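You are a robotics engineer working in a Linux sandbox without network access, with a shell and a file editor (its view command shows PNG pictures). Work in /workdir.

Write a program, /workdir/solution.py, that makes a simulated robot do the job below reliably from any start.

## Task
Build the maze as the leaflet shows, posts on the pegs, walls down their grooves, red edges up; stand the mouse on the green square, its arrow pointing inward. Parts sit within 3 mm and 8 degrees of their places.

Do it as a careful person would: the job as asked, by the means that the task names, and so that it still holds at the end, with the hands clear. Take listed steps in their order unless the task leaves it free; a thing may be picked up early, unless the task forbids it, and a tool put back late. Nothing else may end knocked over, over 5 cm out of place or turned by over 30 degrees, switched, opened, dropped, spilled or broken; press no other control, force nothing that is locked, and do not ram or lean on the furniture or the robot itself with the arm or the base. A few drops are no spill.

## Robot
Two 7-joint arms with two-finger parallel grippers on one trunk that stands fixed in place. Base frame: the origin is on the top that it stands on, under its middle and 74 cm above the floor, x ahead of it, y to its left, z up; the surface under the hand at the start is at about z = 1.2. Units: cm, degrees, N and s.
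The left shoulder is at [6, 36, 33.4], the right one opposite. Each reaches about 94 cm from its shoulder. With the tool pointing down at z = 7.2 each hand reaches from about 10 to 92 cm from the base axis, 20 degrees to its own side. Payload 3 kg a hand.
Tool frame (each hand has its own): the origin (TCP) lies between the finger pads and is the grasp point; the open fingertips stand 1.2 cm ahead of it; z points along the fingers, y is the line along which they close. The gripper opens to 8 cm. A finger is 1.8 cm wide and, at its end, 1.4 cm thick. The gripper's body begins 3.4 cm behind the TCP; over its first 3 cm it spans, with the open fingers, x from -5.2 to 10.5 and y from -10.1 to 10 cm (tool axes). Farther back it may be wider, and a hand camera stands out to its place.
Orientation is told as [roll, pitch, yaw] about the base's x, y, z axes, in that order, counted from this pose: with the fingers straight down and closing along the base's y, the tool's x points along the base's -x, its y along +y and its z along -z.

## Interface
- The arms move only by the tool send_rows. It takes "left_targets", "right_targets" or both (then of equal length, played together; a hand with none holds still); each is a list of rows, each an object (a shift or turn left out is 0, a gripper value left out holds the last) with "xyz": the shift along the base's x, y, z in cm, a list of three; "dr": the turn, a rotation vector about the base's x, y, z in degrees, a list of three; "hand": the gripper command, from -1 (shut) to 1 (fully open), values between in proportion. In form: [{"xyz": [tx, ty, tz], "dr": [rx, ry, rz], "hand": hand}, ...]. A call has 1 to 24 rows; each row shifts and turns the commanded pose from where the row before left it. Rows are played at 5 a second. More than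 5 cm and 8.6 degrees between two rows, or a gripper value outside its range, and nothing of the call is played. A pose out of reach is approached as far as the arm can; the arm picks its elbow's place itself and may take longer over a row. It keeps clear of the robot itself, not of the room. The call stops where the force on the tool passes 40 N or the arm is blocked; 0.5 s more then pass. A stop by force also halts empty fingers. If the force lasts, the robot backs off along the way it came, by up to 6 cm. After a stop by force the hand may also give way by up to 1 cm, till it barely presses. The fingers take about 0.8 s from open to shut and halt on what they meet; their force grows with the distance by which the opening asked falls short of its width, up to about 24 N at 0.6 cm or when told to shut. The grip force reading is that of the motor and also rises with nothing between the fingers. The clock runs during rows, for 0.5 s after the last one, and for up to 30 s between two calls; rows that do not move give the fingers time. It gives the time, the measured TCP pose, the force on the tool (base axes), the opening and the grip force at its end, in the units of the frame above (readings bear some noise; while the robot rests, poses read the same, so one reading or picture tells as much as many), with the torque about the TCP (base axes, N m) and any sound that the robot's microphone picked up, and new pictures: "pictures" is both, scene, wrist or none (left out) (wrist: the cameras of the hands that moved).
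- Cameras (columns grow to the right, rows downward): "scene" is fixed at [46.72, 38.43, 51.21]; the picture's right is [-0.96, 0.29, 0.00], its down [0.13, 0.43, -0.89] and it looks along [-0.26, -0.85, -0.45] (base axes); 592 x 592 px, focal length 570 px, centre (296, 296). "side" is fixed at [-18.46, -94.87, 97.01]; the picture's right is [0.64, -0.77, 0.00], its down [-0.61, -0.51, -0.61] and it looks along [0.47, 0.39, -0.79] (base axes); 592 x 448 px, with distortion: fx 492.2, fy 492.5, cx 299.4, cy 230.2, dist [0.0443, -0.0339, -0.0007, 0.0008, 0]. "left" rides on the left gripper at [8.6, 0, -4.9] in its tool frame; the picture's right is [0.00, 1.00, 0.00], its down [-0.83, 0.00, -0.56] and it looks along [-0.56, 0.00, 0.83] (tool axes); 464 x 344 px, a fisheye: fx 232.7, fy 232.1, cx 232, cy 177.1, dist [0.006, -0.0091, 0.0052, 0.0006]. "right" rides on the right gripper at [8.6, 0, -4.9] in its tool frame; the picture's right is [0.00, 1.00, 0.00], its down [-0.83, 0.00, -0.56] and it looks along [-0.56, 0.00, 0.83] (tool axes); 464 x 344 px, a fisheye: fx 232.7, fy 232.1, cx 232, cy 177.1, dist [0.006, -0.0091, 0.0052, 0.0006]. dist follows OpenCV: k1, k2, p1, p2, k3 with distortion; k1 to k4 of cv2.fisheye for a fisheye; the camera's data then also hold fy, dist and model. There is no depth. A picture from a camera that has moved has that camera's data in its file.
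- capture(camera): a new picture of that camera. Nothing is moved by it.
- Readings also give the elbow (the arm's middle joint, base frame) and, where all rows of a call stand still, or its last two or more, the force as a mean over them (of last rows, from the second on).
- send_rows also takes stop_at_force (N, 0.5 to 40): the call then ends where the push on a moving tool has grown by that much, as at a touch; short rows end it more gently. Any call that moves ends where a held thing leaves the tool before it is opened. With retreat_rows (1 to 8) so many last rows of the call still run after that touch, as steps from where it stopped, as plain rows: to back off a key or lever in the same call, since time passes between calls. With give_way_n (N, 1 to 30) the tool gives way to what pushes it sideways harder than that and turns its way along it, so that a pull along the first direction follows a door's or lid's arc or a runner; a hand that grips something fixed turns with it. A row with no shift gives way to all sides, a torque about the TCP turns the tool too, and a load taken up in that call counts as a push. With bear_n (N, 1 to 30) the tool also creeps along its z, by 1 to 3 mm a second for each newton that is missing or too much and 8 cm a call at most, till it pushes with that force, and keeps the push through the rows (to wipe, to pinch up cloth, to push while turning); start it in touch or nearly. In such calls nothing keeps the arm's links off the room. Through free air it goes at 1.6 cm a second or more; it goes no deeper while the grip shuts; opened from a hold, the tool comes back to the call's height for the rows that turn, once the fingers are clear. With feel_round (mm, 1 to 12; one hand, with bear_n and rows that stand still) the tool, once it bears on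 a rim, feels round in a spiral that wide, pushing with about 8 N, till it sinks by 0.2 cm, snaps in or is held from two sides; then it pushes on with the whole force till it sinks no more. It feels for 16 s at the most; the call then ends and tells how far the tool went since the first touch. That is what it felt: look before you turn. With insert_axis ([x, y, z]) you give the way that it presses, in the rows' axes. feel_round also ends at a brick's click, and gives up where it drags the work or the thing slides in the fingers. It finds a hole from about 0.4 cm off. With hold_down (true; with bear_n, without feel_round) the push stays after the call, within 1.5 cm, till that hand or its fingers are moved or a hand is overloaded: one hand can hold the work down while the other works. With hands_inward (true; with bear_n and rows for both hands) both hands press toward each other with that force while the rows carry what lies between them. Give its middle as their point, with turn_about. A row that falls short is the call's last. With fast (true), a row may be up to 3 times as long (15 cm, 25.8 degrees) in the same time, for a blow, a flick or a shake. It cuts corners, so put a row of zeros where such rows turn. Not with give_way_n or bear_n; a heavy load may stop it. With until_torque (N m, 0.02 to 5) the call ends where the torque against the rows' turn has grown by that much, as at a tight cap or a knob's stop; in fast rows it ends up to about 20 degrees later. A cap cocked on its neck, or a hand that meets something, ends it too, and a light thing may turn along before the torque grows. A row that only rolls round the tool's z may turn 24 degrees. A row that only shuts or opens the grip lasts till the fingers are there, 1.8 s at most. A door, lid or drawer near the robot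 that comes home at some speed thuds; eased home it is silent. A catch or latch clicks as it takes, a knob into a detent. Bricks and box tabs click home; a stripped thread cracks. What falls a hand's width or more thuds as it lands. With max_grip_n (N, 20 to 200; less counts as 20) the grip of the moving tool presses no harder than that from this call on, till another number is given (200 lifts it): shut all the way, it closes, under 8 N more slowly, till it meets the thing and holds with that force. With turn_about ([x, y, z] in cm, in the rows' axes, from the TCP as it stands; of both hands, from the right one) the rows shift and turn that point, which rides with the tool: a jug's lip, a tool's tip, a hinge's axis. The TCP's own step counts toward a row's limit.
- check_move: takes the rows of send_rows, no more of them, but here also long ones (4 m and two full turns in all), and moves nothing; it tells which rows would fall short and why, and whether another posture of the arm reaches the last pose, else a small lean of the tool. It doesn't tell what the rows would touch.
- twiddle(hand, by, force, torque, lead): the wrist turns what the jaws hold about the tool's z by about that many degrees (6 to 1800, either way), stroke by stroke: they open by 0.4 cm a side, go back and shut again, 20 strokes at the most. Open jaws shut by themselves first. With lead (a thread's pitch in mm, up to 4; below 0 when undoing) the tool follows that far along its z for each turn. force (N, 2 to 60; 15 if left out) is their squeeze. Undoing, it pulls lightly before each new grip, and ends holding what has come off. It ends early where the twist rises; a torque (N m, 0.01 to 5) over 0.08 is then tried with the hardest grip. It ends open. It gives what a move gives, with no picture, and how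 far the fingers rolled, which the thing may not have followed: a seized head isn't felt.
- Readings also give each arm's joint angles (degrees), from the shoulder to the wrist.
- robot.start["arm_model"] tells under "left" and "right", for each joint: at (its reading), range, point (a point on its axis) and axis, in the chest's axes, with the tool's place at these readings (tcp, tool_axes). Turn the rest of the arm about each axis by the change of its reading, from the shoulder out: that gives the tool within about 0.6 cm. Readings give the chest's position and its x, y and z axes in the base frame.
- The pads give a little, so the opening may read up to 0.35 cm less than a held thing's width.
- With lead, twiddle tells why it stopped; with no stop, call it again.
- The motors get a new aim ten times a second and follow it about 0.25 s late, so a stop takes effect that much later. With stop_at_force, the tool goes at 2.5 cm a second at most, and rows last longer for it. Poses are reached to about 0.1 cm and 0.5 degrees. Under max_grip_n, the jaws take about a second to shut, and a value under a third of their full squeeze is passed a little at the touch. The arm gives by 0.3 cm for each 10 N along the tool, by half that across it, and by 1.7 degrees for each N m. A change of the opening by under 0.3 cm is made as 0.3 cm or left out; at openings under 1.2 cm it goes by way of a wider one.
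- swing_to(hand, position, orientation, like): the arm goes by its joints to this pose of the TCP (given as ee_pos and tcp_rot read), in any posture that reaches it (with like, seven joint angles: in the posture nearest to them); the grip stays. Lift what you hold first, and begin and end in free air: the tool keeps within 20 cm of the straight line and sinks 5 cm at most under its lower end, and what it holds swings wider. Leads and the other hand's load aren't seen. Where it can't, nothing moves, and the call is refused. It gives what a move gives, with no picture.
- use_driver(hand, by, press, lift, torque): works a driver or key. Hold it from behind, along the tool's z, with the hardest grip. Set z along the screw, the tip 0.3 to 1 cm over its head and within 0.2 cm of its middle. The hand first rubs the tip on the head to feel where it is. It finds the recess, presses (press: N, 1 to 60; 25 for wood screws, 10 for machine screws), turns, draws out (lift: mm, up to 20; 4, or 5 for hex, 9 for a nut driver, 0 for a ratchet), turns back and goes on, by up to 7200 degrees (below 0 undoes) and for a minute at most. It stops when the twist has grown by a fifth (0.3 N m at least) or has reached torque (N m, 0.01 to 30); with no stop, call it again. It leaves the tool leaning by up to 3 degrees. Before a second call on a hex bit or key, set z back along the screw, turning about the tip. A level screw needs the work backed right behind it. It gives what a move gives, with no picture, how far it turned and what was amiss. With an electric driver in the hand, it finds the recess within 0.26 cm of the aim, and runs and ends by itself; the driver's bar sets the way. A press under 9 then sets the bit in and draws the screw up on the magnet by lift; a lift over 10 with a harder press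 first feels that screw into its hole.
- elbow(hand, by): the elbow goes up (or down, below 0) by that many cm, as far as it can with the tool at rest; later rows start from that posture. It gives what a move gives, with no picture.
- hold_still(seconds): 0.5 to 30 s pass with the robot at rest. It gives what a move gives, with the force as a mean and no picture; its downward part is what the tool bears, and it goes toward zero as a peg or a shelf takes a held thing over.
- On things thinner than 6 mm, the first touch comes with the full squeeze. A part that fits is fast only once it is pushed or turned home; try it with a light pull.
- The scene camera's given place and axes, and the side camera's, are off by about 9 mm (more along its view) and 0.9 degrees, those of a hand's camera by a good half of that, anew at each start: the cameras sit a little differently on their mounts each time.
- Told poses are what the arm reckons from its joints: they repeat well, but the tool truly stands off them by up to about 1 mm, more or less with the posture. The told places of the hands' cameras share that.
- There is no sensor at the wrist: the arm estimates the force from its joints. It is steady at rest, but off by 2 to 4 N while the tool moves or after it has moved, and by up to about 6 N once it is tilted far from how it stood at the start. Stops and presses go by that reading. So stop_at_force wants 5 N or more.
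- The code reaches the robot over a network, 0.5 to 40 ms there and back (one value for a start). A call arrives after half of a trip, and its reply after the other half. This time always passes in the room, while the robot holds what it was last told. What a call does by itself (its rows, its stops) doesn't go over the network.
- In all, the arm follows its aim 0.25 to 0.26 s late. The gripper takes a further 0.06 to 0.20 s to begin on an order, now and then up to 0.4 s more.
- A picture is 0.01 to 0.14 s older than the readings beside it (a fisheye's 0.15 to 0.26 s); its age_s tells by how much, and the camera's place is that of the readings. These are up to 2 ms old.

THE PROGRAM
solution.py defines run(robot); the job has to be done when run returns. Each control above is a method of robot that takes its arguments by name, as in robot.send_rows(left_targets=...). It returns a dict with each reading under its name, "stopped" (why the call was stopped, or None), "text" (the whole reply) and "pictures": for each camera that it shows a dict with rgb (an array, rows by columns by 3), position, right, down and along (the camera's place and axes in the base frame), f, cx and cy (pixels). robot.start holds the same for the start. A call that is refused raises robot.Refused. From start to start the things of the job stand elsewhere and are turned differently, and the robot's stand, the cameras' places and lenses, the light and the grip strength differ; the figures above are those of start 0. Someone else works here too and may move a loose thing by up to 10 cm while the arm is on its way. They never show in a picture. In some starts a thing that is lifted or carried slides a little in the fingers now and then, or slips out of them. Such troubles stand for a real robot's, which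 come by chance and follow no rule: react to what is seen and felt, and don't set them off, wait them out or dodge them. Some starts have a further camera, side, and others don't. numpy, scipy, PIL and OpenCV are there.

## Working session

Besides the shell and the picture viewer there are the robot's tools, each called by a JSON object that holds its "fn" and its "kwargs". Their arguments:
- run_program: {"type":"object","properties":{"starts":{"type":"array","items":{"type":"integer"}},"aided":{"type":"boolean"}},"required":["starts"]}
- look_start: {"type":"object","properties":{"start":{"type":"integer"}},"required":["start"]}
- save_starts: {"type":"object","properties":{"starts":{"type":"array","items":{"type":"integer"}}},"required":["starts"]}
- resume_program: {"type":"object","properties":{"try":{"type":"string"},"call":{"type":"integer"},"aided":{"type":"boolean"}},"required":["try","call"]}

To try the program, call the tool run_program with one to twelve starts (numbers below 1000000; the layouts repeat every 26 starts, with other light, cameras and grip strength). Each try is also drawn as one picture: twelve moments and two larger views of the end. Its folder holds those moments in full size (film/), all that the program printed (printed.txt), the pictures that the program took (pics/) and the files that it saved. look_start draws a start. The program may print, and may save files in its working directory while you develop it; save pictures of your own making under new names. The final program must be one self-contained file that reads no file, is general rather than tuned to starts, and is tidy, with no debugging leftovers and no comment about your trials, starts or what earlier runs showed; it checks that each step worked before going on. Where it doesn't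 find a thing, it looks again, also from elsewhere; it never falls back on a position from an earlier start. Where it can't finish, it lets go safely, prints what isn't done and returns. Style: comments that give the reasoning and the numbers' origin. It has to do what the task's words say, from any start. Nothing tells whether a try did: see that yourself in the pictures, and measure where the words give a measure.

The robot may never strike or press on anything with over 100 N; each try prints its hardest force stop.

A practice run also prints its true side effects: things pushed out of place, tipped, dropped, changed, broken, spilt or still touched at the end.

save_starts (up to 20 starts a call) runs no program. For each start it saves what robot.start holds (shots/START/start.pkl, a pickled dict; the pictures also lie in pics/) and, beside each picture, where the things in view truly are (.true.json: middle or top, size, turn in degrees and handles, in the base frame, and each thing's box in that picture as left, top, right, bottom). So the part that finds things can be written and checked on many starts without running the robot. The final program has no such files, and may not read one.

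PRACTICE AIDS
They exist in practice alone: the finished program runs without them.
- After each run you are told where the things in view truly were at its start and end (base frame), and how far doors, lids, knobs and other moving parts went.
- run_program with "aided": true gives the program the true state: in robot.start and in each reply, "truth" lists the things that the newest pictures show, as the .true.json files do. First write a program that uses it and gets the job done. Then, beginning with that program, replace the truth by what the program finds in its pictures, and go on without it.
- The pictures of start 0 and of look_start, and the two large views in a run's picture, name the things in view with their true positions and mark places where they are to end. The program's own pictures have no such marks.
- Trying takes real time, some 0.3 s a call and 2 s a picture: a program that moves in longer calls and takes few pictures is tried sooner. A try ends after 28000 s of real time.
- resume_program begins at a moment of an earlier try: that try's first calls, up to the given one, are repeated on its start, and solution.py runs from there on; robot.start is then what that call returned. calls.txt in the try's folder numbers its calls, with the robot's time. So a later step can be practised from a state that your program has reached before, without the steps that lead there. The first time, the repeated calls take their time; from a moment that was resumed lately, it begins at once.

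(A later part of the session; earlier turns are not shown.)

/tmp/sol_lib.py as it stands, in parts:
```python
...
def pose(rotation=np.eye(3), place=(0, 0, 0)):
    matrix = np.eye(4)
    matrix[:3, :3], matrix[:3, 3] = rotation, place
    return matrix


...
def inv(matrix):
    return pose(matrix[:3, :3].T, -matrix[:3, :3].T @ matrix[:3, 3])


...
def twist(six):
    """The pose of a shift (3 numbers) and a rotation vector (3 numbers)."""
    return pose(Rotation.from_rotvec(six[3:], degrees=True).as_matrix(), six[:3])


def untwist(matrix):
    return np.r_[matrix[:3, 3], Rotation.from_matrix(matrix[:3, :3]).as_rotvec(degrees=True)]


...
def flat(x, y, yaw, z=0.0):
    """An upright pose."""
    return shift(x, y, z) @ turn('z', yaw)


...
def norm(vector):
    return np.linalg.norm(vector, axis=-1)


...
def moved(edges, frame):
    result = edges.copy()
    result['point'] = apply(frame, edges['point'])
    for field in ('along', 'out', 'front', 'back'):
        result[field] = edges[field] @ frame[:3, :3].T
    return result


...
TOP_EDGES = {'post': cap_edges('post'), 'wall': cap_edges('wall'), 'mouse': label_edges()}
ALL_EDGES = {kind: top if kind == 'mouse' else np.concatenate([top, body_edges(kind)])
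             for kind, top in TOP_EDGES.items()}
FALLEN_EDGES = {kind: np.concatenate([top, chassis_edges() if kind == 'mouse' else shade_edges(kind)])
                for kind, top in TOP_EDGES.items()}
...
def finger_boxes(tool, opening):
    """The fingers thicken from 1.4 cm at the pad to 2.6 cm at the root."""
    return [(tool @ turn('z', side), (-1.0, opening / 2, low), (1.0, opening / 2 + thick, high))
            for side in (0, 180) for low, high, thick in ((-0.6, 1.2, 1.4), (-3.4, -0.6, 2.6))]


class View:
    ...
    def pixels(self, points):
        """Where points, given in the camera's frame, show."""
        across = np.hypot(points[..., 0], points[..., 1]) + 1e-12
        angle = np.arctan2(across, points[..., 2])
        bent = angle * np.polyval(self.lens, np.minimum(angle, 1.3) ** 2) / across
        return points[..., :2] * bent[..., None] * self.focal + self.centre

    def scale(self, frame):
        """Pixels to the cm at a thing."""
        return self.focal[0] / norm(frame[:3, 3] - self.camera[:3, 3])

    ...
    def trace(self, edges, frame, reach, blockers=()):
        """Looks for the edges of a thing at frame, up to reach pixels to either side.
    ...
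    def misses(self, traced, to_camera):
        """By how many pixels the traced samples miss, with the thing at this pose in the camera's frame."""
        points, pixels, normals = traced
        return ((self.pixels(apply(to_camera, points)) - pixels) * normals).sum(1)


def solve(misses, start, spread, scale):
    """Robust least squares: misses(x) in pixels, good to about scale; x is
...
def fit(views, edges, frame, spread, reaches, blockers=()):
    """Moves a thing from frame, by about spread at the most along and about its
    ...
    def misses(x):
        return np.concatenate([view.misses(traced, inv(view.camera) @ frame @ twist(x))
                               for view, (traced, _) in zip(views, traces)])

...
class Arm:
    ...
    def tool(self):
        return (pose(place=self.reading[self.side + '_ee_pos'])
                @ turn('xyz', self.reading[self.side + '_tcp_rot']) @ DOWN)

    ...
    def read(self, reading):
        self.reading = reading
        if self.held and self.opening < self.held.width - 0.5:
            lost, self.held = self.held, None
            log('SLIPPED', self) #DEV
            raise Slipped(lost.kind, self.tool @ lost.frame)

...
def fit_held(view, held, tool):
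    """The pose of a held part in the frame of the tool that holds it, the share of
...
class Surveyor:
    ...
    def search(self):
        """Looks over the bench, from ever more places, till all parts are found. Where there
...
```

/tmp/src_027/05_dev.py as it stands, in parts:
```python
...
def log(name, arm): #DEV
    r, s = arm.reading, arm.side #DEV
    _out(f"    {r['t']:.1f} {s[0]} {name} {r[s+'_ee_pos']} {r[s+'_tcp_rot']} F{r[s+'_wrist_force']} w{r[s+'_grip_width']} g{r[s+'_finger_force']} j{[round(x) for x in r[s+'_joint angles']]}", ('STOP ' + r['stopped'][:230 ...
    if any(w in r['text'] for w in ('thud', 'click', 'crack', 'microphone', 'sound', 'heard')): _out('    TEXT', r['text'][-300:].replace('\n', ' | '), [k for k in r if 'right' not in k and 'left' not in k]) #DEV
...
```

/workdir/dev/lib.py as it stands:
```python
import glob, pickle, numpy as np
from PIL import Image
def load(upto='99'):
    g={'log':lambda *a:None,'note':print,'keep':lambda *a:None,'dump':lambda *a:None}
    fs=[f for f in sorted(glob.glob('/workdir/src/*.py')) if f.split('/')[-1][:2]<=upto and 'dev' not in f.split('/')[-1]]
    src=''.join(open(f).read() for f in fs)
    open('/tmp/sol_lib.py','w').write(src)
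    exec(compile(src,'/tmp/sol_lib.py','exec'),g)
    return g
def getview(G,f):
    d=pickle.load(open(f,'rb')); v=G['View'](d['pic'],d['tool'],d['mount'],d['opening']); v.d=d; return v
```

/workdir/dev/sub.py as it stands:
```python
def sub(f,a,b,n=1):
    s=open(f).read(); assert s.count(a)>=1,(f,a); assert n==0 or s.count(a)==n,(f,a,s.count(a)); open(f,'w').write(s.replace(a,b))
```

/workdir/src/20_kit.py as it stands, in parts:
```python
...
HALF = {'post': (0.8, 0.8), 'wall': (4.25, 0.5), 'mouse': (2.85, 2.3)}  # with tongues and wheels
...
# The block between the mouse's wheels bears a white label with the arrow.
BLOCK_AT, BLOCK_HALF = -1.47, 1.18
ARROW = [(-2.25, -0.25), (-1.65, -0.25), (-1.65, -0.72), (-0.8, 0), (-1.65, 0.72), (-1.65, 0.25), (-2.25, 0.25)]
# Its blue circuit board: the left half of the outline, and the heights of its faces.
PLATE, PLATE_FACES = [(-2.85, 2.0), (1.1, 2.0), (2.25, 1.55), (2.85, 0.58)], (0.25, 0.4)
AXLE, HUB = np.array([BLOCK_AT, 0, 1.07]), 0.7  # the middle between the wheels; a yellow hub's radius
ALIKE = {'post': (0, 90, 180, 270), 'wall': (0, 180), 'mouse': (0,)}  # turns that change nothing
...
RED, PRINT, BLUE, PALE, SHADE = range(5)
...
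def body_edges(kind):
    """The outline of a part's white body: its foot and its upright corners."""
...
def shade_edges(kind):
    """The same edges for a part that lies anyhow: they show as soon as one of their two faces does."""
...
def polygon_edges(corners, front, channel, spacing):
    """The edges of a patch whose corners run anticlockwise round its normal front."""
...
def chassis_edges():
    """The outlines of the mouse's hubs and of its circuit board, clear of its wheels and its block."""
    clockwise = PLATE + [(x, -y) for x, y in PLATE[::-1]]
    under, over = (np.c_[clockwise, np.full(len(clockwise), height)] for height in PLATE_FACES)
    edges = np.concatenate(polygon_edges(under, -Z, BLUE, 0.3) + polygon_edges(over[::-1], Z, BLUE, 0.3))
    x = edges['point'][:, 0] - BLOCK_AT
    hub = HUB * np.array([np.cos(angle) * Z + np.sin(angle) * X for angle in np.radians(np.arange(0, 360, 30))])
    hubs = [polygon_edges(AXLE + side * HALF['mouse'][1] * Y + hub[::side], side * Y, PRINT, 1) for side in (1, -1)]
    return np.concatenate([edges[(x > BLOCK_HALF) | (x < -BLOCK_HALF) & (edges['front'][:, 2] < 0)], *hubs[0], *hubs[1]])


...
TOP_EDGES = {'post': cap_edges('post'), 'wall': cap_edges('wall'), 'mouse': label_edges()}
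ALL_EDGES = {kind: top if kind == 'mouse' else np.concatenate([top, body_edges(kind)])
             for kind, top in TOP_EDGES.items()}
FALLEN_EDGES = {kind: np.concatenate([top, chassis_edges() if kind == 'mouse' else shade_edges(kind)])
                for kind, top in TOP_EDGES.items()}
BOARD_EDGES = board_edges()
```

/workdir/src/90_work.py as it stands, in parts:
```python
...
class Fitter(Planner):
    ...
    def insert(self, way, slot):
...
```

```bash
cd /workdir && cat > dev/story.sh <<'E'
#!/bin/bash
# story.sh run : the decisions of a run
grep -E "PLAN|FAULT|LOSS|ROUND|DEV|# fallen|# new|# gone|PUT AWAY|meeting|# result|REFUSED.* 0$|SLID|check_move|blocked|passed|backed" $1/log.txt | cut -c1-${2:-170}
E
chmod +x dev/story.sh; dev/story.sh runs/032_start81
```

```text
  # new mouse [ 26.7 -24.    1.2] 0
  # ROUND 0
  # result ('mouse', (0.5, 0.5)) [-0.07  0.13 -0.   -0.01 -0.    0.18] 0.95 False
  # ROUND 1
  # PLAN ('mouse', (0.5, 0.5)) left mouse [ 26.8 -24.1   2.2] ([-1.5, 0.0, 2.1], [1.0, -0.0, 0.0], 0, 0, 0) 1.57 direct short 0.0
  # DEV DROP mouse [37.1 -7.6 14.8]
  # LOSS a mouse slipped out of the fingers [  36.9   -8.3   12.3   22.3    9.9 -115.7]
  # new mouse [ 34.8 -11.7   0. ] -110
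  # PLAN ('mouse', (0.5, 0.5)) left mouse [ 34.8 -11.7   1.1] ([-1.5, 0.0, 2.1], [1.0, -0.0, 0.0], 0, 0, 0) 0.18 direct short 0.0
  # held [-0.01 -0.59 -1.26 -6.94  0.05  0.03] 0.11 0.79 SLID
  # result ('mouse', (0.5, 0.5)) [-0.05  0.56 -0.   -0.    0.   -0.27] 0.95 True
  # PLAN ('mouse', (0.5, 0.5)) left mouse [ 26.7 -23.5   2.2] ([-1.5, 0.0, 2.1], [1.0, -0.0, 0.0], 0, 0, 0) 0.17 direct short 0.0
  # result ('mouse', (0.5, 0.5)) [ 0.02 -0.19  0.   -0.01  0.   -0.31] 0.79 True
  # ROUND 2
  # PLAN ('mouse', (0.5, 0.5)) left mouse [ 26.8 -24.1   2.3] ([-1.5, 0.0, 2.1], [1.0, -0.0, 0.0], 0, 0, 0) 0.16 direct short 0.0
  # DEV DROP mouse [ 34.7 -20.4  12.4]
  # LOSS a mouse slipped out of the fingers [ 36.2 -19.7  10.4   3.4  -5.4  20.5]
  # fallen mouse [ 42.03 -23.6    2.29] [ 0.03  0.01 -1.  ] area 17.2 shares [0.31, 0.42, 0.14, 0.14, 0.37, 0.17, 0.84, 0.83]
  # PLAN ('mouse', (0.5, 0.5)) left mouse [ 42.  -23.6   2.3] ([0.0, -0.0, 0.2], [1.0, 0.0, 0.0], 0, 0, 0) 3.39 relay
  # FAULT the fingers met something on their way down to a mouse
  # PLAN ('mouse', (0.5, 0.5)) left mouse [ 42.  -23.6   2.3] ([0.0, -0.0, 0.2], [-1.0, 0.0, 0.0], 0, 0, 0) 3.42 relay
  # gone mouse [ 42.  -23.6   2.3]
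  # FAULT a mouse is no longer where it was
  # fallen mouse [ 39.11 -24.49   2.32] [-0.02 -0.02 -1.  ] area 17.9 shares [0.84, 0.75, 0.33, 0.18, 0.19, 0.14, 0.38, 0.38]
  # PLAN ('mouse', (0.5, 0.5)) left mouse [ 39.1 -24.5   2.3] ([0.0, 0.0, 0.2], [1.0, 0.0, 0.0], 0, 0, 0) 3.89 relay
  # PUT AWAY left mouse
  # meeting cost 5.231491659143572
  # PUT AWAY right mouse
  # PLAN ('mouse', (0.5, 0.5)) right mouse [ 32.3 -82.5   1.1] ([-1.5, 0.0, 2.2], [1.0, -0.0, 0.0], -10, 0, 0) 2.5 direct short 0.0
  # held [ 0.08 -0.41 -0.24 -2.09  0.04  0.02] 0.63 0.86 SLID
  # result ('mouse', (0.5, 0.5)) [ 0.04  0.41 -0.   -0.01 -0.    0.29] 0.74 True
  # result ('mouse', (0.5, 0.5)) [-0.02  0.43 -0.   -0.01 -0.    0.47] 0.97 False
  # result ('mouse', (0.5, 0.5)) [-0.02  0.43 -0.   -0.   -0.    0.67] 1.0 False
  # PLAN ('mouse', (0.5, 0.5)) left mouse [ 26.7 -23.6   2.2] ([-1.5, 0.0, 2.1], [1.0, -0.0, 0.0], 0, 0, 0) 0.17 direct short 0.0
  # result ('mouse', (0.5, 0.5)) [-0.01  0.   -0.   -0.    0.    0.11] 0.79 True
  # ROUND 3
  # PLAN ('mouse', (0.5, 0.5)) left mouse [ 26.8 -24.1   2.3] ([-1.5, 0.0, 2.1], [1.0, -0.0, 0.0], 0, 0, 0) 0.16 direct short 0.0
  # DEV DROP mouse [ 32.5 -10.1  12.4]
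  # LOSS a mouse slipped out of the fingers [ 31.1 -12.1  11.6  -4.1 101.6 146.8]
  # fallen mouse [ 35.9  -12.18   2.85] [ 0.99  0.02 -0.15] area 5.5 shares [0.52, 0.34, 0.28, 0.35, 0.28, 0.31, 0.31, 0.26]
  # PLAN ('mouse', (0.5, 0.5)) left mouse [ 35.9 -12.2   2.9] ([0.0, 0.0, 1.1], [0.0, 0.0, 1.0], 0, 0, 0) 4.47 relay
  # PUT AWAY left mouse
  # meeting cost 4.023684586720287
  # PUT AWAY right mouse
  # held [ 0.5   0.09  0.48  0.02 -8.71  0.01] 0.09 0.38 SLID
  # PLAN ('mouse', (0.5, 0.5)) right mouse [ 32.3 -82.5   1.1] ([-1.5, 0.0, 2.2], [1.0, -0.0, 0.0], -10, 0, 0) 2.51 direct short 0.0
  # held [ 0.07 -0.58 -0.86 -1.92  0.02  0.01] 0.16 0.81 SLID
  # result ('mouse', (0.5, 0.5)) [-0.01 -0.34 -0.   -0.   -0.   -0.15] 0.26 True
  # gone mouse [ 26.8 -24.1   2.3]
  # new mouse [ 26.8 -23.4   1.2] 0
  # PLAN ('mouse', (0.5, 0.5)) left mouse [ 26.8 -23.4   2.3] ([-1.5, 0.0, 2.1], [1.0, -0.0, 0.0], 0, 0, 0) 0.77 direct short 0.0
  # result ('mouse', (0.5, 0.5)) [-0.04 -0.1  -0.   -0.01 -0.   -0.18] 0.82 True
  # ROUND 4
  # PLAN ('mouse', (0.5, 0.5)) left mouse [ 26.8 -24.1   2.3] ([-1.5, 0.0, 2.1], [1.0, -0.0, 0.0], 0, 0, 0) 0.16 direct short 0.0
  # DEV DROP mouse [ 34.  -11.2  11.7]
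  # LOSS a mouse slipped out of the fingers [ 33.7 -11.2   9.2 -36.2  11.6 151.3]
  # new mouse [30.3 -9.5  0. ] 164
  # PLAN ('mouse', (0.5, 0.5)) left mouse [30.3 -9.5  1.1] ([-1.5, 0.0, 2.1], [-1.0, 0.0, 0.0], 0, 0, 0) 0.21 direct short 0.0
  # result ('mouse', (0.5, 0.5)) [ 0.01  0.09  0.    0.01  0.   -0.02] 0.82 True
  # ROUND 5
  # PLAN ('mouse', (0.5, 0.5)) left mouse [ 26.8 -24.1   2.3] ([-1.5, 0.0, 2.1], [1.0, -0.0, 0.0], 0, 0, 0) 0.16 direct short 0.0
  # DEV DROP mouse [ 34.9 -16.   12. ]
  # LOSS a mouse slipped out of the fingers [ 35.4 -16.3   9.4  10.3  20.9 -37. ]
  # new mouse [ 38.  -14.9   0. ] 17
  # PLAN ('mouse', (0.5, 0.5)) left mouse [ 38.  -14.9   1.1] ([-1.5, 0.0, 2.1], [1.0, -0.0, 0.0], 0, 0, 0) 0.17 direct short 0.0
  # result ('mouse', (0.5, 0.5)) [-0.06 -0.12 -0.   -0.01  0.    0.1 ] 0.85 True
  # ROUND 6
  # PLAN ('mouse', (0.5, 0.5)) left mouse [ 26.8 -24.1   2.3] ([-1.5, 0.0, 2.1], [1.0, -0.0, 0.0], 0, 0, 0) 0.16 direct short 0.0
  # REFUSED swing left [82.0, 34.0, -12.0, 106.0, 15.0, 41.0, -15.0] [81.0, 34.0, -12.0, 106.0, 20.0, 42.0, -4.0] [ 26.9 -24.5  10.3] [ -6.   1. -60.] 0
  # DEV DROP mouse [ 27.  -26.6  13.4]
  # LOSS a mouse slipped out of the fingers [ 25.4 -25.9  11.4  13.9  31.  118.9]
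  # REFUSED swing left [80.0, 36.0, -14.0, 101.0, 17.0, 46.0, 61.0] [82.0, 35.0, -14.0, 102.0, 12.0, 44.0, 62.0] [ 29.3 -25.5  11.9] [-0.  0.  0.] 0
  # fallen mouse [ 31.52 -25.62   2.26] [ 0.  0. -1.] area 15.7 shares [0.28, 0.42, 0.16, 0.11, 0.34, 0.2, 0.83, 0.87]
  # PLAN ('mouse', (0.5, 0.5)) left mouse [ 31.5 -25.6   2.3] ([0.0, -0.0, 0.2], [1.0, 0.0, 0.0], 0, 0, 0) 3.49 relay
  # PUT AWAY left mouse
  # meeting cost 4.995091967543125
  # PUT AWAY right mouse
  # PLAN ('mouse', (0.5, 0.5)) right mouse [ 32.3 -82.5   1.1] ([-1.5, 0.0, 2.2], [1.0, -0.0, 0.0], -10, 0, 0) 2.5 direct short 0.0
  # result ('mouse', (0.5, 0.5)) [ 0.34  0.23  0.   -0.01  0.   -0.54] 0.74 True
  # result ('mouse', (0.5, 0.5)) [ 0.31  0.23 -0.   -0.   -0.01 -0.49] 1.0 False
  # result ('mouse', (0.5, 0.5)) [ 0.32  0.22 -0.   -0.   -0.01 -0.63] 0.97 False
  # PLAN ('mouse', (0.5, 0.5)) left mouse [ 27.1 -23.8   2.2] ([-1.5, 0.0, 2.1], [1.0, -0.0, 0.0], 0, 0, 0) 0.16 direct short 0.0
  # result ('mouse', (0.5, 0.5)) [-0.   -0.04  0.   -0.01  0.    0.18] 0.79 True
  # ROUND 7
  # PLAN ('mouse', (0.5, 0.5)) left mouse [ 26.8 -24.1   2.3] ([-1.5, 0.0, 2.1], [1.0, -0.0, 0.0], 0, 0, 0) 0.16 direct short 0.0
  # DEV DROP mouse [ 34.6 -19.7  11.3]
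  # LOSS a mouse slipped out of the fingers [  33.9  -20.6    9.1   20.5  -15.6 -152.7]
  # fallen mouse [ 32.35 -23.06   2.33] [ 0.02 -0.   -1.  ] area 16.1 shares [0.39, 0.48, 0.2, 0.15, 0.32, 0.16, 0.82, 0.79]
  # PLAN ('mouse', (0.5, 0.5)) left mouse [ 32.4 -23.1   2.3] ([-1.4, 0.0, -0.4], [0.0, 1.0, 0.0], 0, 0, 0) 3.99 relay
  # FAULT the fingers met something on their way down to a mouse
  # PLAN ('mouse', (0.5, 0.5)) left mouse [ 32.3 -23.    2.3] ([-1.5, 0.0, -0.4], [0.0, -1.0, 0.0], 0, 0, 0) 4.08 relay
  # PUT AWAY left mouse
  # meeting cost 5.487878254363791
  # FAULT the other hand did not close on the mouse
  # PUT AWAY left mouse
  # meeting cost 4.101803300533717
  # PUT AWAY right mouse
  # held [-0.07  0.29 -0.11  4.06  0.09 -0.05] 0.4 0.6 SLID
  # PLAN ('mouse', (0.5, 0.5)) right mouse [ 32.3 -82.5   1.1] ([-1.5, 0.0, 2.2], [1.0, -0.0, 0.0], -10, 0, 0) 2.5 direct short 0.0
  # held [ 0.09 -0.4  -0.34 -6.01  0.03  0.06] 0.5 0.83 SLID
  # result ('mouse', (0.5, 0.5)) [-0.05  0.21  0.   -0.01  0.    0.08] 0.74 True
  # result ('mouse', (0.5, 0.5)) [-0.1   0.21 -0.   -0.01 -0.    0.03] 0.97 False
  # result ('mouse', (0.5, 0.5)) [-0.1   0.22 -0.   -0.01 -0.    0.32] 1.0 False
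  # PLAN ('mouse', (0.5, 0.5)) left mouse [ 26.7 -23.8   2.2] ([-1.5, 0.0, 2.1], [1.0, -0.0, 0.0], 0, 0, 0) 0.16 direct short 0.0
  # result ('mouse', (0.5, 0.5)) [ 0.05  0.11 -0.   -0.01  0.    0.31] 0.79 True
```

```bash
cd /workdir && export OMP_NUM_THREADS=1 && grep -n -B3 -A22 "held \[-0.01 -0.59" runs/032_start81/log.txt | cut -c1-170; grep -B1 "SLID" runs/032_start81/log.txt | grep view
```

```text
82-    726.2 l swing(0) [39.0, -12.63, 13.47] [-0.7, 6.3, -139.8] F[-0.5, -0.1, -1.3] w2.18 g37.6 j[23, 28, 35, 116, -32, 46, -61] 
83-    728.3 l swing(1) [25.29, -24.08, 9.78] [0.2, -0.1, -90.2] F[-1.5, 2.3, -2.6] w2.18 g38.2 j[45, 37, 28, 108, -26, 41, -2] 
84-  # view v013 cpu 6
85:  # held [-0.01 -0.59 -1.26 -6.94  0.05  0.03] 0.11 0.79 SLID
86-  # sight board 0.9 [ 0.021 -0.03  -0.031 -0.021  0.009 -0.018]
87-    730.6 l rows [25.33, -23.85, 6.3] [-0.2, 7.0, -90.2] F[-0.6, 1.9, -2.0] w2.18 g38.4 j[49, 43, 26, 102, -26, 49, -1] 
88-  # view v014 cpu 7
89-  # held [ 0.01 -0.03 -0.   -0.03  0.03  0.  ] 0.77 0.74 
90-  # sight board 0.89 [-0.001 -0.096 -0.117 -0.006  0.01   0.018]
91-    732.8 l rows [25.19, -24.05, 4.94] [0.2, 7.1, -90.1] F[0.4, 2.3, -1.5] w2.18 g37.8 j[50, 44, 25, 101, -28, 48, 0] 
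92-    733.5 l rows [25.34, -23.96, 4.83] [0.2, 7.0, -90.1] F[-0.4, 1.1, -2.0] w2.18 g38.2 j[50, 44, 25, 101, -28, 48, 0] 
93-    734.2 l rows [25.21, -23.94, 4.67] [-0.3, 7.0, -89.7] F[-1.1, 1.6, -1.9] w2.18 g38.0 j[50, 45, 25, 101, -27, 48, 0] 
94-    735.0 l rows [25.3, -23.93, 4.86] [0.2, 7.0, -90.1] F[-2.7, 2.0, -3.3] w2.18 g37.9 j[50, 44, 25, 101, -28, 48, 0] 
95-    736.3 l rows [25.31, -23.94, 4.34] [0.4, 7.0, -90.1] F[-0.7, 1.2, 0.0] w2.18 g38.5 j[50, 45, 25, 101, -28, 47, 0] 
96-  # seated [ 0.037  0.009 -0.144]
97-    737.2 l rows [25.31, -23.93, 4.31] [0.4, 7.0, -90.2] F[-0.9, 1.4, -1.4] w2.88 g0.1 j[50, 45, 25, 101, -28, 47, 0] 
98-    738.6 l rows [25.3, -23.91, 9.78] [0.4, 6.9, -90.2] F[-1.1, 0.7, -3.7] w2.88 g0.0 j[48, 39, 27, 102, -25, 52, -2] 
99-  # view v015 cpu 7
100-  # sight board 0.97 [ 0.03  -0.005 -0.016 -0.071  0.008 -0.018]
101-  # result ('mouse', (0.5, 0.5)) [-0.05  0.56 -0.   -0.    0.   -0.27] 0.95 True
102-  # PLAN ('mouse', (0.5, 0.5)) left mouse [ 26.7 -23.5   2.2] ([-1.5, 0.0, 2.1], [1.0, -0.0, 0.0], 0, 0, 0) 0.17 direct short 0.0
103-    741.0 l rows [25.3, -23.91, 9.78] [0.4, 7.0, -90.2] F[-1.2, 0.7, -3.5] w6.69 g0.1 j[48, 39, 27, 102, -25, 52, -2] 
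104-    742.0 l swing(0) [26.7, -23.5, 9.81] [0.2, -0.1, -90.1] F[-3.0, 0.0, -2.0] w6.69 g0.1 j[44, 36, 28, 108, -25, 41, -3] 
105-  # view v016 cpu 7
106-  # again [ 0.04 -0.02 -0.   -0.   -0.    0.15] 0.85
107-    744.2 l rows [26.78, -23.56, 6.57] [-0.4, 0.1, -90.2] F[-1.4, 0.7, 0.7] w6.69 g0.1 j[45, 40, 26, 107, -27, 39, -3] 
  # view v013 cpu 6
  # view v037 cpu 29
  # view v053 cpu 47
  # view v055 cpu 52
  # view v101 cpu 94
  # view v103 cpu 95
```

```bash
cd /workdir && export OMP_NUM_THREADS=1 && cat > /tmp/t6.py <<'E'
import sys,time; sys.path.insert(0,'dev')
from lib import *
G=load('80'); globals().update(G)
import cv2
tiles=[]
for f in sys.argv[1:]:
    v=getview(G,f); fr=v.d['held'][1]
    class H: pass
    h=H(); h.kind='mouse'; h.expected=fr; h.width=v.opening; h.grip=H(); h.grip.upright=True
    im=cv2.resize(v.rgb[150:340,122:342],None,fx=3,fy=3,interpolation=cv2.INTER_CUBIC)
    for col,ed in (((0,255,0),TOP_EDGES['mouse']),((255,255,0),FALLEN_EDGES['mouse'])):
        ALL_EDGES['mouse']=ed
        frame,share,slid=fit_held(v,h,v.tool)
        e=moved(FALLEN_EDGES['mouse'],inv(v.camera)@v.tool@frame); e=e[(e['point']*e['front']).sum(1)<0]
        for p in (v.pixels(e['point'])-(122,150)+0.5)*3-0.5: cv2.circle(im,tuple(int(round(x)) for x in p),1,col,-1)
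    tiles.append(im)
while len(tiles)%3: tiles.append(tiles[0]*0)
Image.fromarray(np.vstack([np.hstack(tiles[i:i+3]) for i in range(0,len(tiles),3)])).save('/tmp/a.png')
E
R=runs/032_start81; python /tmp/t6.py $R/v013.pkl $R/v037.pkl $R/v053.pkl $R/v055.pkl $R/v101.pkl $R/v103.pkl
```

```text
held [ 0.2  -0.62 -1.18 -6.46  0.04  0.02] 0.17 0.75 SLID
held [ 0.2  -0.54 -1.13 -6.24  0.07  0.05] 0.12 0.52 SLID
held [ 0.16 -0.02 -0.11 -0.2  -0.02 -0.02] 0.71 0.86 
held [ 0.17  0.03 -0.09 -0.22  0.   -0.05] 0.62 0.66 
held [-0.16  0.15  0.06  0.03 -2.24 -0.01] 0.0 0.31 SLID
held [-4.600e-01 -1.000e-02 -7.900e-01 -5.000e-02  1.266e+01  0.000e+00] 0.0 0.3 SLID
held [ 0.1  -0.61 -0.89 -1.8   0.01  0.01] 0.18 0.81 SLID
held [ 0.11 -0.57 -0.87 -1.77 -0.02 -0.03] 0.11 0.53 SLID
held [-0.09  0.03 -0.09  0.09  0.04 -0.02] 0.4 0.54 
held [-0.09 -0.08 -0.07  0.1   0.03  0.04] 0.34 0.48 
held [ 0.13 -0.44 -0.35 -5.88  0.02  0.05] 0.44 0.83 SLID
held [ 0.17 -0.12 -0.24 -4.6   0.02 -0.05] 0.34 0.67 SLID
```

View /tmp/a.png

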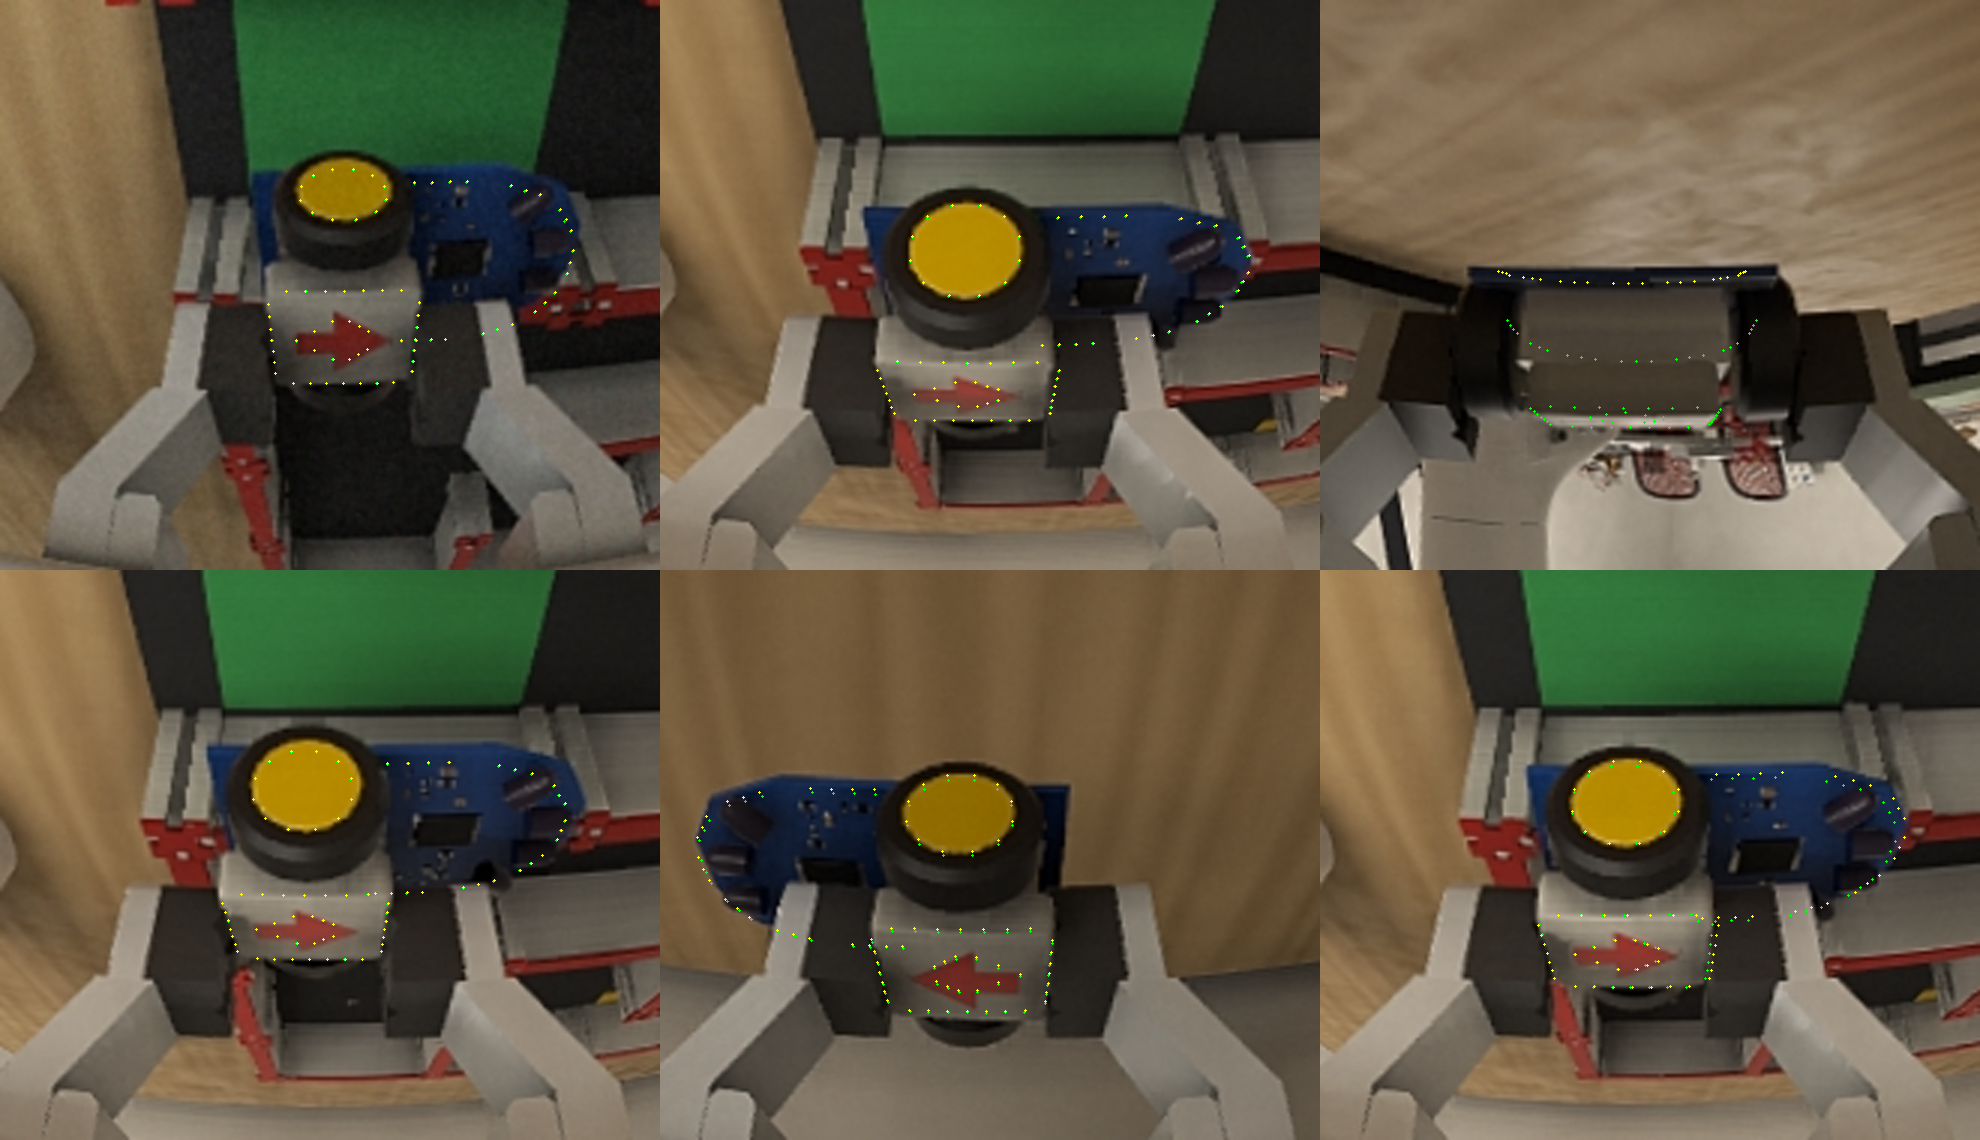

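```bash
cd /workdir && export OMP_NUM_THREADS=1 && python - <<'E'
import sys; sys.path.insert(0,'dev')
from sub import sub
f='src/20_kit.py'
sub(f,'''    clockwise = PLATE + [(x, -y) for x, y in PLATE[::-1]]
    under, over = (np.c_[clockwise, np.full(len(clockwise), height)] for height in PLATE_FACES)
    edges = np.concatenate(polygon_edges(under, -Z, BLUE, 0.3) + polygon_edges(over[::-1], Z, BLUE, 0.3))
    x = edges['point'][:, 0] - BLOCK_AT
    hub = HUB * np.array([np.cos(angle) * Z + np.sin(angle) * X for angle in np.radians(np.arange(0, 360, 30))])
    hubs = [polygon_edges(AXLE + side * HALF['mouse'][1] * Y + hub[::side], side * Y, PRINT, 1) for side in (1, -1)]
    return np.concatenate([edges[(x > BLOCK_HALF) | (x < -BLOCK_HALF) & (edges['front'][:, 2] < 0)], *hubs[0], *hubs[1]])
''','''    clockwise, edges = PLATE + [(x, -y) for x, y in PLATE[::-1]], []
    hub = HUB * np.array([np.cos(angle) * Z + np.sin(angle) * X for angle in np.radians(np.arange(0, 360, 20))])
    for height, sign in zip(PLATE_FACES, (-1, 1)):
        rim = np.concatenate(polygon_edges(np.c_[clockwise, np.full(len(clockwise), height)][::-sign], sign * Z, BLUE, 0.3))
        x = rim['point'][:, 0] - BLOCK_AT
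        rim = rim[(x > BLOCK_HALF) | (x < -BLOCK_HALF) & (sign < 0)]
        # Its sides are blue too, so an edge shows where just one of its two faces does.
        rim['back'], rim['out'] = rim['out'], rim['out'] + sign * Z
        twin = rim.copy()
        twin['front'], twin['back'] = rim['back'], rim['front']
        edges += [rim, twin] + polygon_edges(AXLE + sign * HALF['mouse'][1] * Y + hub[::sign], sign * Y, PRINT, 1)
    return np.concatenate(edges)
''')
E
cat > dev/mouse_ba.py <<'E'
import sys,time,re,glob; sys.path.insert(0,'dev')
from lib import *
G=load('80'); G['note']=lambda *a:None; globals().update(G)
obs=[]
for run in sorted(glob.glob('runs/027_start*'))+['runs/032_start81']:
    L=open(run+'/log.txt').read().split('\n'); n=0
    for i,l in enumerate(L):
        m=re.match(r'  # view (v\d+)',l)
        if not m: continue
        f=f'{run}/{m.group(1)}.pkl'
        nxt='\n'.join(itertools.takewhile(lambda s:s.startswith('  #') and 'view' not in s,L[i+1:i+25]))
        s=re.search(r'seen mouse \[(.*?)\] (\S+) (\S+)',nxt)
        if s and 'again' in nxt and float(s.group(3))>0.8:
            v=getview(G,f); p=np.array(s.group(1).split(),float)
            if v.scale(pose(place=p))>10: obs.append([v,flat(p[0],p[1],float(s.group(2)),p[2]),np.array([1,1,.03,.15,.15,5]),[],f])
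        elif '# held' in nxt:
            d=pickle.load(open(f,'rb'))
            if d['held'] and d['held'][0]=='mouse' and d['held'][1][2,2]<-0.8:
                v=getview(G,f); fb=finger_boxes(v.tool,v.opening)
                fr,sh=fit([v],FALLEN_EDGES['mouse'],v.tool@d['held'][1],[.3,.3,.3,2,2,2],(8,6,4,3,2),fb)
                if sh>0.45: obs.append([v,fr,np.array([1,1,1,5,5,5.]),fb,f])
print(len(obs),sum(not o[3] for o in obs))
names=['hx','hy','bx','ax','az','hy2','hub','pw','p1','p2x','p2y','nose','ny','tail','z0','z1','arx','ars']
x0=np.array([1.18,1.18,-1.47,-1.47,1.07,2.3,.7,2.0,1.1,2.25,1.55,2.85,.58,-2.85,.25,.4,0,1])
A0=np.array(ARROW)
def model(p):
    hx,hy,bx,ax,az,hy2,hub,pw,p1,p2x,p2y,nose,ny,tail,z0,z1,arx,ars=p
    base=FALLEN_EDGES['mouse']; e=base.copy(); P=e['point']; B=base['point']
    lab=base['channel']==PALE; P[lab,0]=(B[lab,0]+1.47)*hx/1.18+bx; P[lab,1]=B[lab,1]*hy/1.18
    ar=base['channel']==RED; P[ar,0]=(B[ar,0]+1.47)*ars-1.47+arx; P[ar,1]=B[ar,1]*ars
    h=base['channel']==PRINT; P[h,0]=(B[h,0]+1.47)*hub/.7+ax; P[h,2]=(B[h,2]-1.07)*hub/.7+az; P[h,1]=np.sign(B[h,1])*hy2
    b=base['channel']==BLUE
    P[b,0]=np.interp(B[b,0],[-2.85,1.1,2.25,2.85],[tail,p1,p2x,nose]); P[b,1]=np.sign(B[b,1])*np.interp(abs(B[b,1]),[0,.58,1.55,2],[0,ny,p2y,pw]); P[b,2]=np.where(B[b,2]<.3,z0,z1)
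    return e
p=x0.copy()
for it in range(4):
    e=model(p); J0=[(model(p+d)['point']-e['point'])/1e-3 for d in np.eye(len(p))*1e-3]
    H=np.diag(np.ones(len(p))/0.1**2); g=(p-x0)/0.1**2; H[11,11]+=1e6;g[11]+=1e6*(p[11]-2.85); res=[]; sh=[]
    for o in obs:
        v,fr,sp,fb,f=o
        fr2,s=fit([v],e,fr,sp,(3,2,2),fb); sh.append(s)
        (pts,px,nm),due=v.trace(e,fr2,2,fb)
        idx=[np.argmin(norm(e['point']-q)) for q in pts]
        C=inv(v.camera)@fr2; m0=v.misses((pts,px,nm),C)
        Jp=np.array([(v.misses((pts+1e-3*j[idx],px,nm),C)-m0)/1e-3 for j in J0]).T
        Jx=np.array([(v.misses((pts,px,nm),C@twist(d))-m0)/1e-3 for d in np.eye(6)*1e-3]).T
        w=1/(1+(m0/0.6)**2)**2/0.5**2
        xo=untwist(inv(fr)@fr2)
        A=(Jx.T*w)@Jx+np.diag(sp**-2.); Bm=(Jx.T*w)@Jp; gx=(Jx.T*w)@m0+xo/sp**2
        H+=(Jp.T*w)@Jp-Bm.T@np.linalg.solve(A,Bm); g+=(Jp.T*w)@m0-Bm.T@np.linalg.solve(A,gx); res+=list(m0)
    p=p-np.linalg.solve(H,g)
    print(np.median(np.abs(res)).round(3),np.mean(sh).round(3),dict(zip(names,p.round(3).tolist())))
print(np.sqrt(np.diag(np.linalg.inv(H))).round(3))
E
python dev/mouse_ba.py
```

```text
54 25
0.257 0.754 {'hx': 1.166, 'hy': 1.192, 'bx': -1.447, 'ax': -1.434, 'az': 1.065, 'hy2': 2.298, 'hub': 0.693, 'pw': 1.957, 'p1': 1.149, 'p2x': 2.311, 'p2y': 1.502, 'nose': 2.85, 'ny': 0.579, 'tail': -2.748, 'z0': 0.206, 'z1': 0.368, 'arx': 0.034, 'ars': 1.018}
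0.194 0.828 {'hx': 1.16, 'hy': 1.195, 'bx': -1.443, 'ax': -1.423, 'az': 1.065, 'hy2': 2.299, 'hub': 0.691, 'pw': 1.948, 'p1': 1.163, 'p2x': 2.337, 'p2y': 1.483, 'nose': 2.85, 'ny': 0.575, 'tail': -2.727, 'z0': 0.197, 'z1': 0.349, 'arx': 0.043, 'ars': 1.026}
0.178 0.84 {'hx': 1.158, 'hy': 1.196, 'bx': -1.444, 'ax': -1.42, 'az': 1.065, 'hy2': 2.3, 'hub': 0.69, 'pw': 1.945, 'p1': 1.168, 'p2x': 2.35, 'p2y': 1.472, 'nose': 2.85, 'ny': 0.57, 'tail': -2.725, 'z0': 0.194, 'z1': 0.341, 'arx': 0.045, 'ars': 1.03}
0.176 0.842 {'hx': 1.156, 'hy': 1.197, 'bx': -1.445, 'ax': -1.418, 'az': 1.065, 'hy2': 2.301, 'hub': 0.69, 'pw': 1.944, 'p1': 1.171, 'p2x': 2.355, 'p2y': 1.466, 'nose': 2.85, 'ny': 0.568, 'tail': -2.725, 'z0': 0.192, 'z1': 0.338, 'arx': 0.045, 'ars': 1.033}
[0.002 0.002 0.005 0.007 0.007 0.005 0.002 0.005 0.02  0.011 0.012 0.001
 0.012 0.013 0.007 0.008 0.006 0.004]
```

```bash
cd /workdir && export OMP_NUM_THREADS=1 && python - <<'E'
import sys; sys.path.insert(0,'dev')
from sub import sub
f='src/20_kit.py'
sub(f,'BLOCK_AT, BLOCK_HALF = -1.47, 1.18','BLOCK_AT, BLOCK_HALF = -1.49, 1.18')
sub(f,'ARROW = [(-2.25, -0.25), (-1.65, -0.25), (-1.65, -0.72), (-0.8, 0), (-1.65, 0.72), (-1.65, 0.25), (-2.25, 0.25)]',
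 'ARROW = [(-2.28, -0.26), (-1.66, -0.26), (-1.66, -0.74), (-0.78, 0), (-1.66, 0.74), (-1.66, 0.26), (-2.28, 0.26)]')
sub(f,'[(-2.85, 2.0), (1.1, 2.0), (2.25, 1.55), (2.85, 0.58)], (0.25, 0.4)','[(-2.79, 1.95), (1.12, 1.95), (2.3, 1.47), (2.8, 0.57)], (0.19, 0.34)')
sub(f,'np.array([BLOCK_AT, 0, 1.07]), 0.7 ','np.array([BLOCK_AT, 0, 1.06]), 0.69 ')
sub(f,'''ALL_EDGES = {kind: top if kind == 'mouse' else np.concatenate([top, body_edges(kind)])
             for kind, top in TOP_EDGES.items()}
FALLEN_EDGES = {kind: np.concatenate([top, chassis_edges() if kind == 'mouse' else shade_edges(kind)])
                for kind, top in TOP_EDGES.items()}
''','''ALL_EDGES, FALLEN_EDGES = ({kind: np.concatenate([top, chassis_edges() if kind == 'mouse' else lower_edges(kind)])
                            for kind, top in TOP_EDGES.items()} for lower_edges in (body_edges, shade_edges))
''')
E
R=runs/032_start81; python /tmp/t6.py $R/v013.pkl $R/v037.pkl $R/v053.pkl $R/v055.pkl $R/v101.pkl $R/v103.pkl; grep -n -B12 "result ('mouse'.*0.34  0.23" $R/log.txt | cut -c1-170;  grep -n -B7 -A1 "did not close\|fingers met" $R/log.txt | cut -c1-200
```

```text
held [ 0.21 -0.73 -1.24 -7.    0.04  0.02] 0.17 0.88 SLID
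held [ 0.23 -0.13 -0.91 -4.08  0.11  0.15] 0.12 0.68 SLID
held [ 0.13 -0.47 -0.26 -2.    0.02  0.03] 0.69 0.91 SLID
held [ 0.19  0.01 -0.1  -0.21 -0.04 -0.03] 0.78 0.79 
held [-0.05  0.13  0.08  0.02 -5.57 -0.  ] 0.0 0.26 SLID
held [ 0.02 -0.    0.06 -0.12  0.    0.04] 0.27 0.37 
held [ 0.12 -0.62 -0.89 -1.79 -0.    0.02] 0.18 0.84 SLID
held [ 0.2   0.06 -0.62  0.25 -0.03  0.09] 0.09 0.75 SLID
held [-0.06  0.31 -0.11  3.88  0.09 -0.04] 0.44 0.6 SLID
held [-0.06 -0.19  0.12  1.73  0.24 -0.27] 0.51 0.69 SLID
held [ 0.15 -0.47 -0.35 -6.02 -0.    0.05] 0.39 0.92 SLID
held [ 0.19 -0.13 -0.24 -4.59  0.   -0.03] 0.47 0.83 SLID
602-  # held [ 0.1  -0.03 -0.07 -0.26  0.   -0.01] 0.71 0.86 
603-  # sight board 0.8 [ 0.111 -0.033 -0.009  0.     0.114  0.028]
604-    1349.1 r rows [25.22, -23.98, 4.03] [-0.3, -9.7, -90.0] F[1.0, 0.1, 1.6] w2.2 g38.0 j[-95, -29, 123, 156, -127, -20, -112] 
605-    1349.9 r rows [25.36, -24.09, 3.74] [0.2, -9.7, -90.1] F[0.6, -0.9, 0.0] w2.2 g38.0 j[-96, -29, 124, 156, -126, -19, -113] 
606-    1350.6 r rows [25.27, -24.14, 3.85] [-0.4, -9.7, -90.0] F[1.9, -0.5, -0.3] w2.2 g37.6 j[-96, -29, 123, 156, -126, -20, -113] 
607-    1351.5 r rows [25.37, -24.03, 3.78] [0.1, -9.7, -90.1] F[0.4, 0.1, -0.8] w2.2 g38.1 j[-96, -29, 124, 156, -126, -19, -113] 
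608-    1353.1 r rows [25.35, -24.03, 3.46] [0.2, -9.8, -90.1] F[0.1, 0.4, 1.2] w2.2 g38.4 j[-97, -29, 125, 156, -125, -19, -114] STOP stopped in row 4 (right hand): the 
609-  # seated [ 0.054  0.046 -0.041]
610-    1354.1 r rows [25.34, -24.03, 3.45] [0.2, -9.8, -90.1] F[0.0, -0.1, 0.4] w2.9 g0.1 j[-97, -29, 125, 156, -125, -19, -114] 
611-    1355.4 r rows [25.28, -24.06, 8.93] [0.2, -9.7, -90.1] F[1.4, -1.0, 0.0] w2.9 g0.1 j[-76, -28, 104, 156, -137, -28, -102] 
612-  # view v083 cpu 72
613-  # sight board 0.78 [ 0.096 -0.056 -0.016 -0.092  0.102  0.026]
614:  # result ('mouse', (0.5, 0.5)) [ 0.34  0.23  0.   -0.01  0.   -0.54] 0.74 True
154-    794.7 l rows [42.01, -21.33, 11.92] [0.0, 0.3, -89.6] F[-1.1, 1.3, -0.4] w6.71 g0.1 j[36, 40, 25, 96, -22, 48, -19] 
155-    795.8 l swing(0) [42.05, -23.61, 9.6] [1.4, 0.0, -77.5] F[-1.5, 1.3, -1.4] w6.71 g0.1 j[42, 45, 21, 91, -22, 48, -6] 
156-  # view v025 cpu 13
157-  # again [ 0.04 -0.02 -0.04  0.21 -1.12 -0.18] 0.98
158-    798.0 l rows [42.02, -23.52, 6.42] [0.6, 0.4, -77.2] F[-1.4, 0.3, 0.3] w6.71 g0.1 j[42, 48, 20, 90, -22, 46, -6] 
159-    799.9 l rows [42.04, -23.61, 4.54] [0.3, 0.1, -77.3] F[-1.1, 0.0, -0.1] w6.73 g0.0 j[42, 51, 20, 89, -22, 44, -6] STOP stopped in row 7 (left hand): the force on the tool changed by as much as
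160-    801.2 l rows [42.16, -23.51, 9.73] [0.4, 0.1, -77.3] F[-2.8, 1.8, -2.9] w6.71 g0.1 j[41, 45, 21, 91, -21, 48, -7] 
161:  # FAULT the fingers met something on their way down to a mouse
162-  # PLAN ('mouse', (0.5, 0.5)) left mouse [ 42.  -23.6   2.3] ([0.0, -0.0, 0.2], [-1.0, 0.0, 0.0], 0, 0, 0) 3.42 relay
--
679-    1430.7 l rows [32.26, -20.68, 11.91] [0.0, 0.1, -89.8] F[-1.6, 1.1, -2.2] w5.61 g0.0 j[26, 39, 42, 109, -36, 47, -2] 
680-    1432.5 l swing(0) [33.55, -23.96, 10.19] [-0.4, 0.0, -36.2] F[-1.2, 0.4, -2.9] w5.61 g0.1 j[38, 41, 30, 101, -28, 45, 46] 
681-  # view v095 cpu 79
682-  # again [ 0.08  0.02 -0.01 -0.17 -1.23 -0.2 ] 0.97
683-    1434.7 l rows [33.4, -23.82, 7.04] [0.5, -1.1, -35.9] F[-1.9, 0.5, -2.2] w5.61 g0.1 j[40, 44, 28, 101, -30, 42, 48] 
684-    1436.0 l rows [33.36, -23.81, 6.04] [0.2, -1.3, -35.9] F[-1.3, 0.5, 1.2] w5.61 g0.1 j[41, 45, 27, 101, -31, 41, 48] STOP stopped in row 4 (left hand): the force on the tool changed by as much 
685-    1437.2 l rows [33.42, -23.77, 10.22] [-0.2, -1.0, -36.4] F[-1.0, 1.3, -2.3] w5.61 g0.1 j[39, 40, 30, 102, -28, 44, 46] 
686:  # FAULT the fingers met something on their way down to a mouse
687-  # PLAN ('mouse', (0.5, 0.5)) left mouse [ 32.3 -23.    2.3] ([-1.5, 0.0, -0.4], [0.0, -1.0, 0.0], 0, 0, 0) 4.08 relay
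--
706-    1472.8 r rows [44.77, -17.32, 23.65] [85.7, -2.1, 23.7] F[3.8, 2.6, 2.0] w7.72 g0.0 j[-37, 18, 36, 135, 60, 90, -61] 
707-  # view v098 cpu 84
708-  # held [-0.05  0.06  0.13  0.08  0.05  0.07] 0.49 0.58 
709-    1475.8 r rows [43.64, -14.69, 23.29] [85.7, -2.1, 23.7] F[2.4, 2.4, 1.1] w7.72 g0.0 j[-35, 18, 38, 137, 63, 88, -61] 
710-    1477.6 r rows [43.67, -14.86, 22.79] [84.8, -2.0, 23.8] F[5.9, 0.7, -12.9] w4.91 g38.2 j[-35, 18, 38, 137, 63, 87, -62] 
711-    1479.4 r rows [43.66, -14.87, 22.78] [84.8, -2.2, 23.8] F[3.9, 2.0, 1.2] w7.7 g0.1 j[-35, 18, 37, 137, 63, 87, -62] 
712-    1482.2 r rows [49.57, -28.32, 24.62] [85.4, -1.9, 23.8] F[2.2, 3.1, 1.4] w7.7 g0.1 j[-42, 25, 29, 122, 49, 100, -57] 
713:  # FAULT the other hand did not close on the mouse
714-  # PUT AWAY left mouse
```

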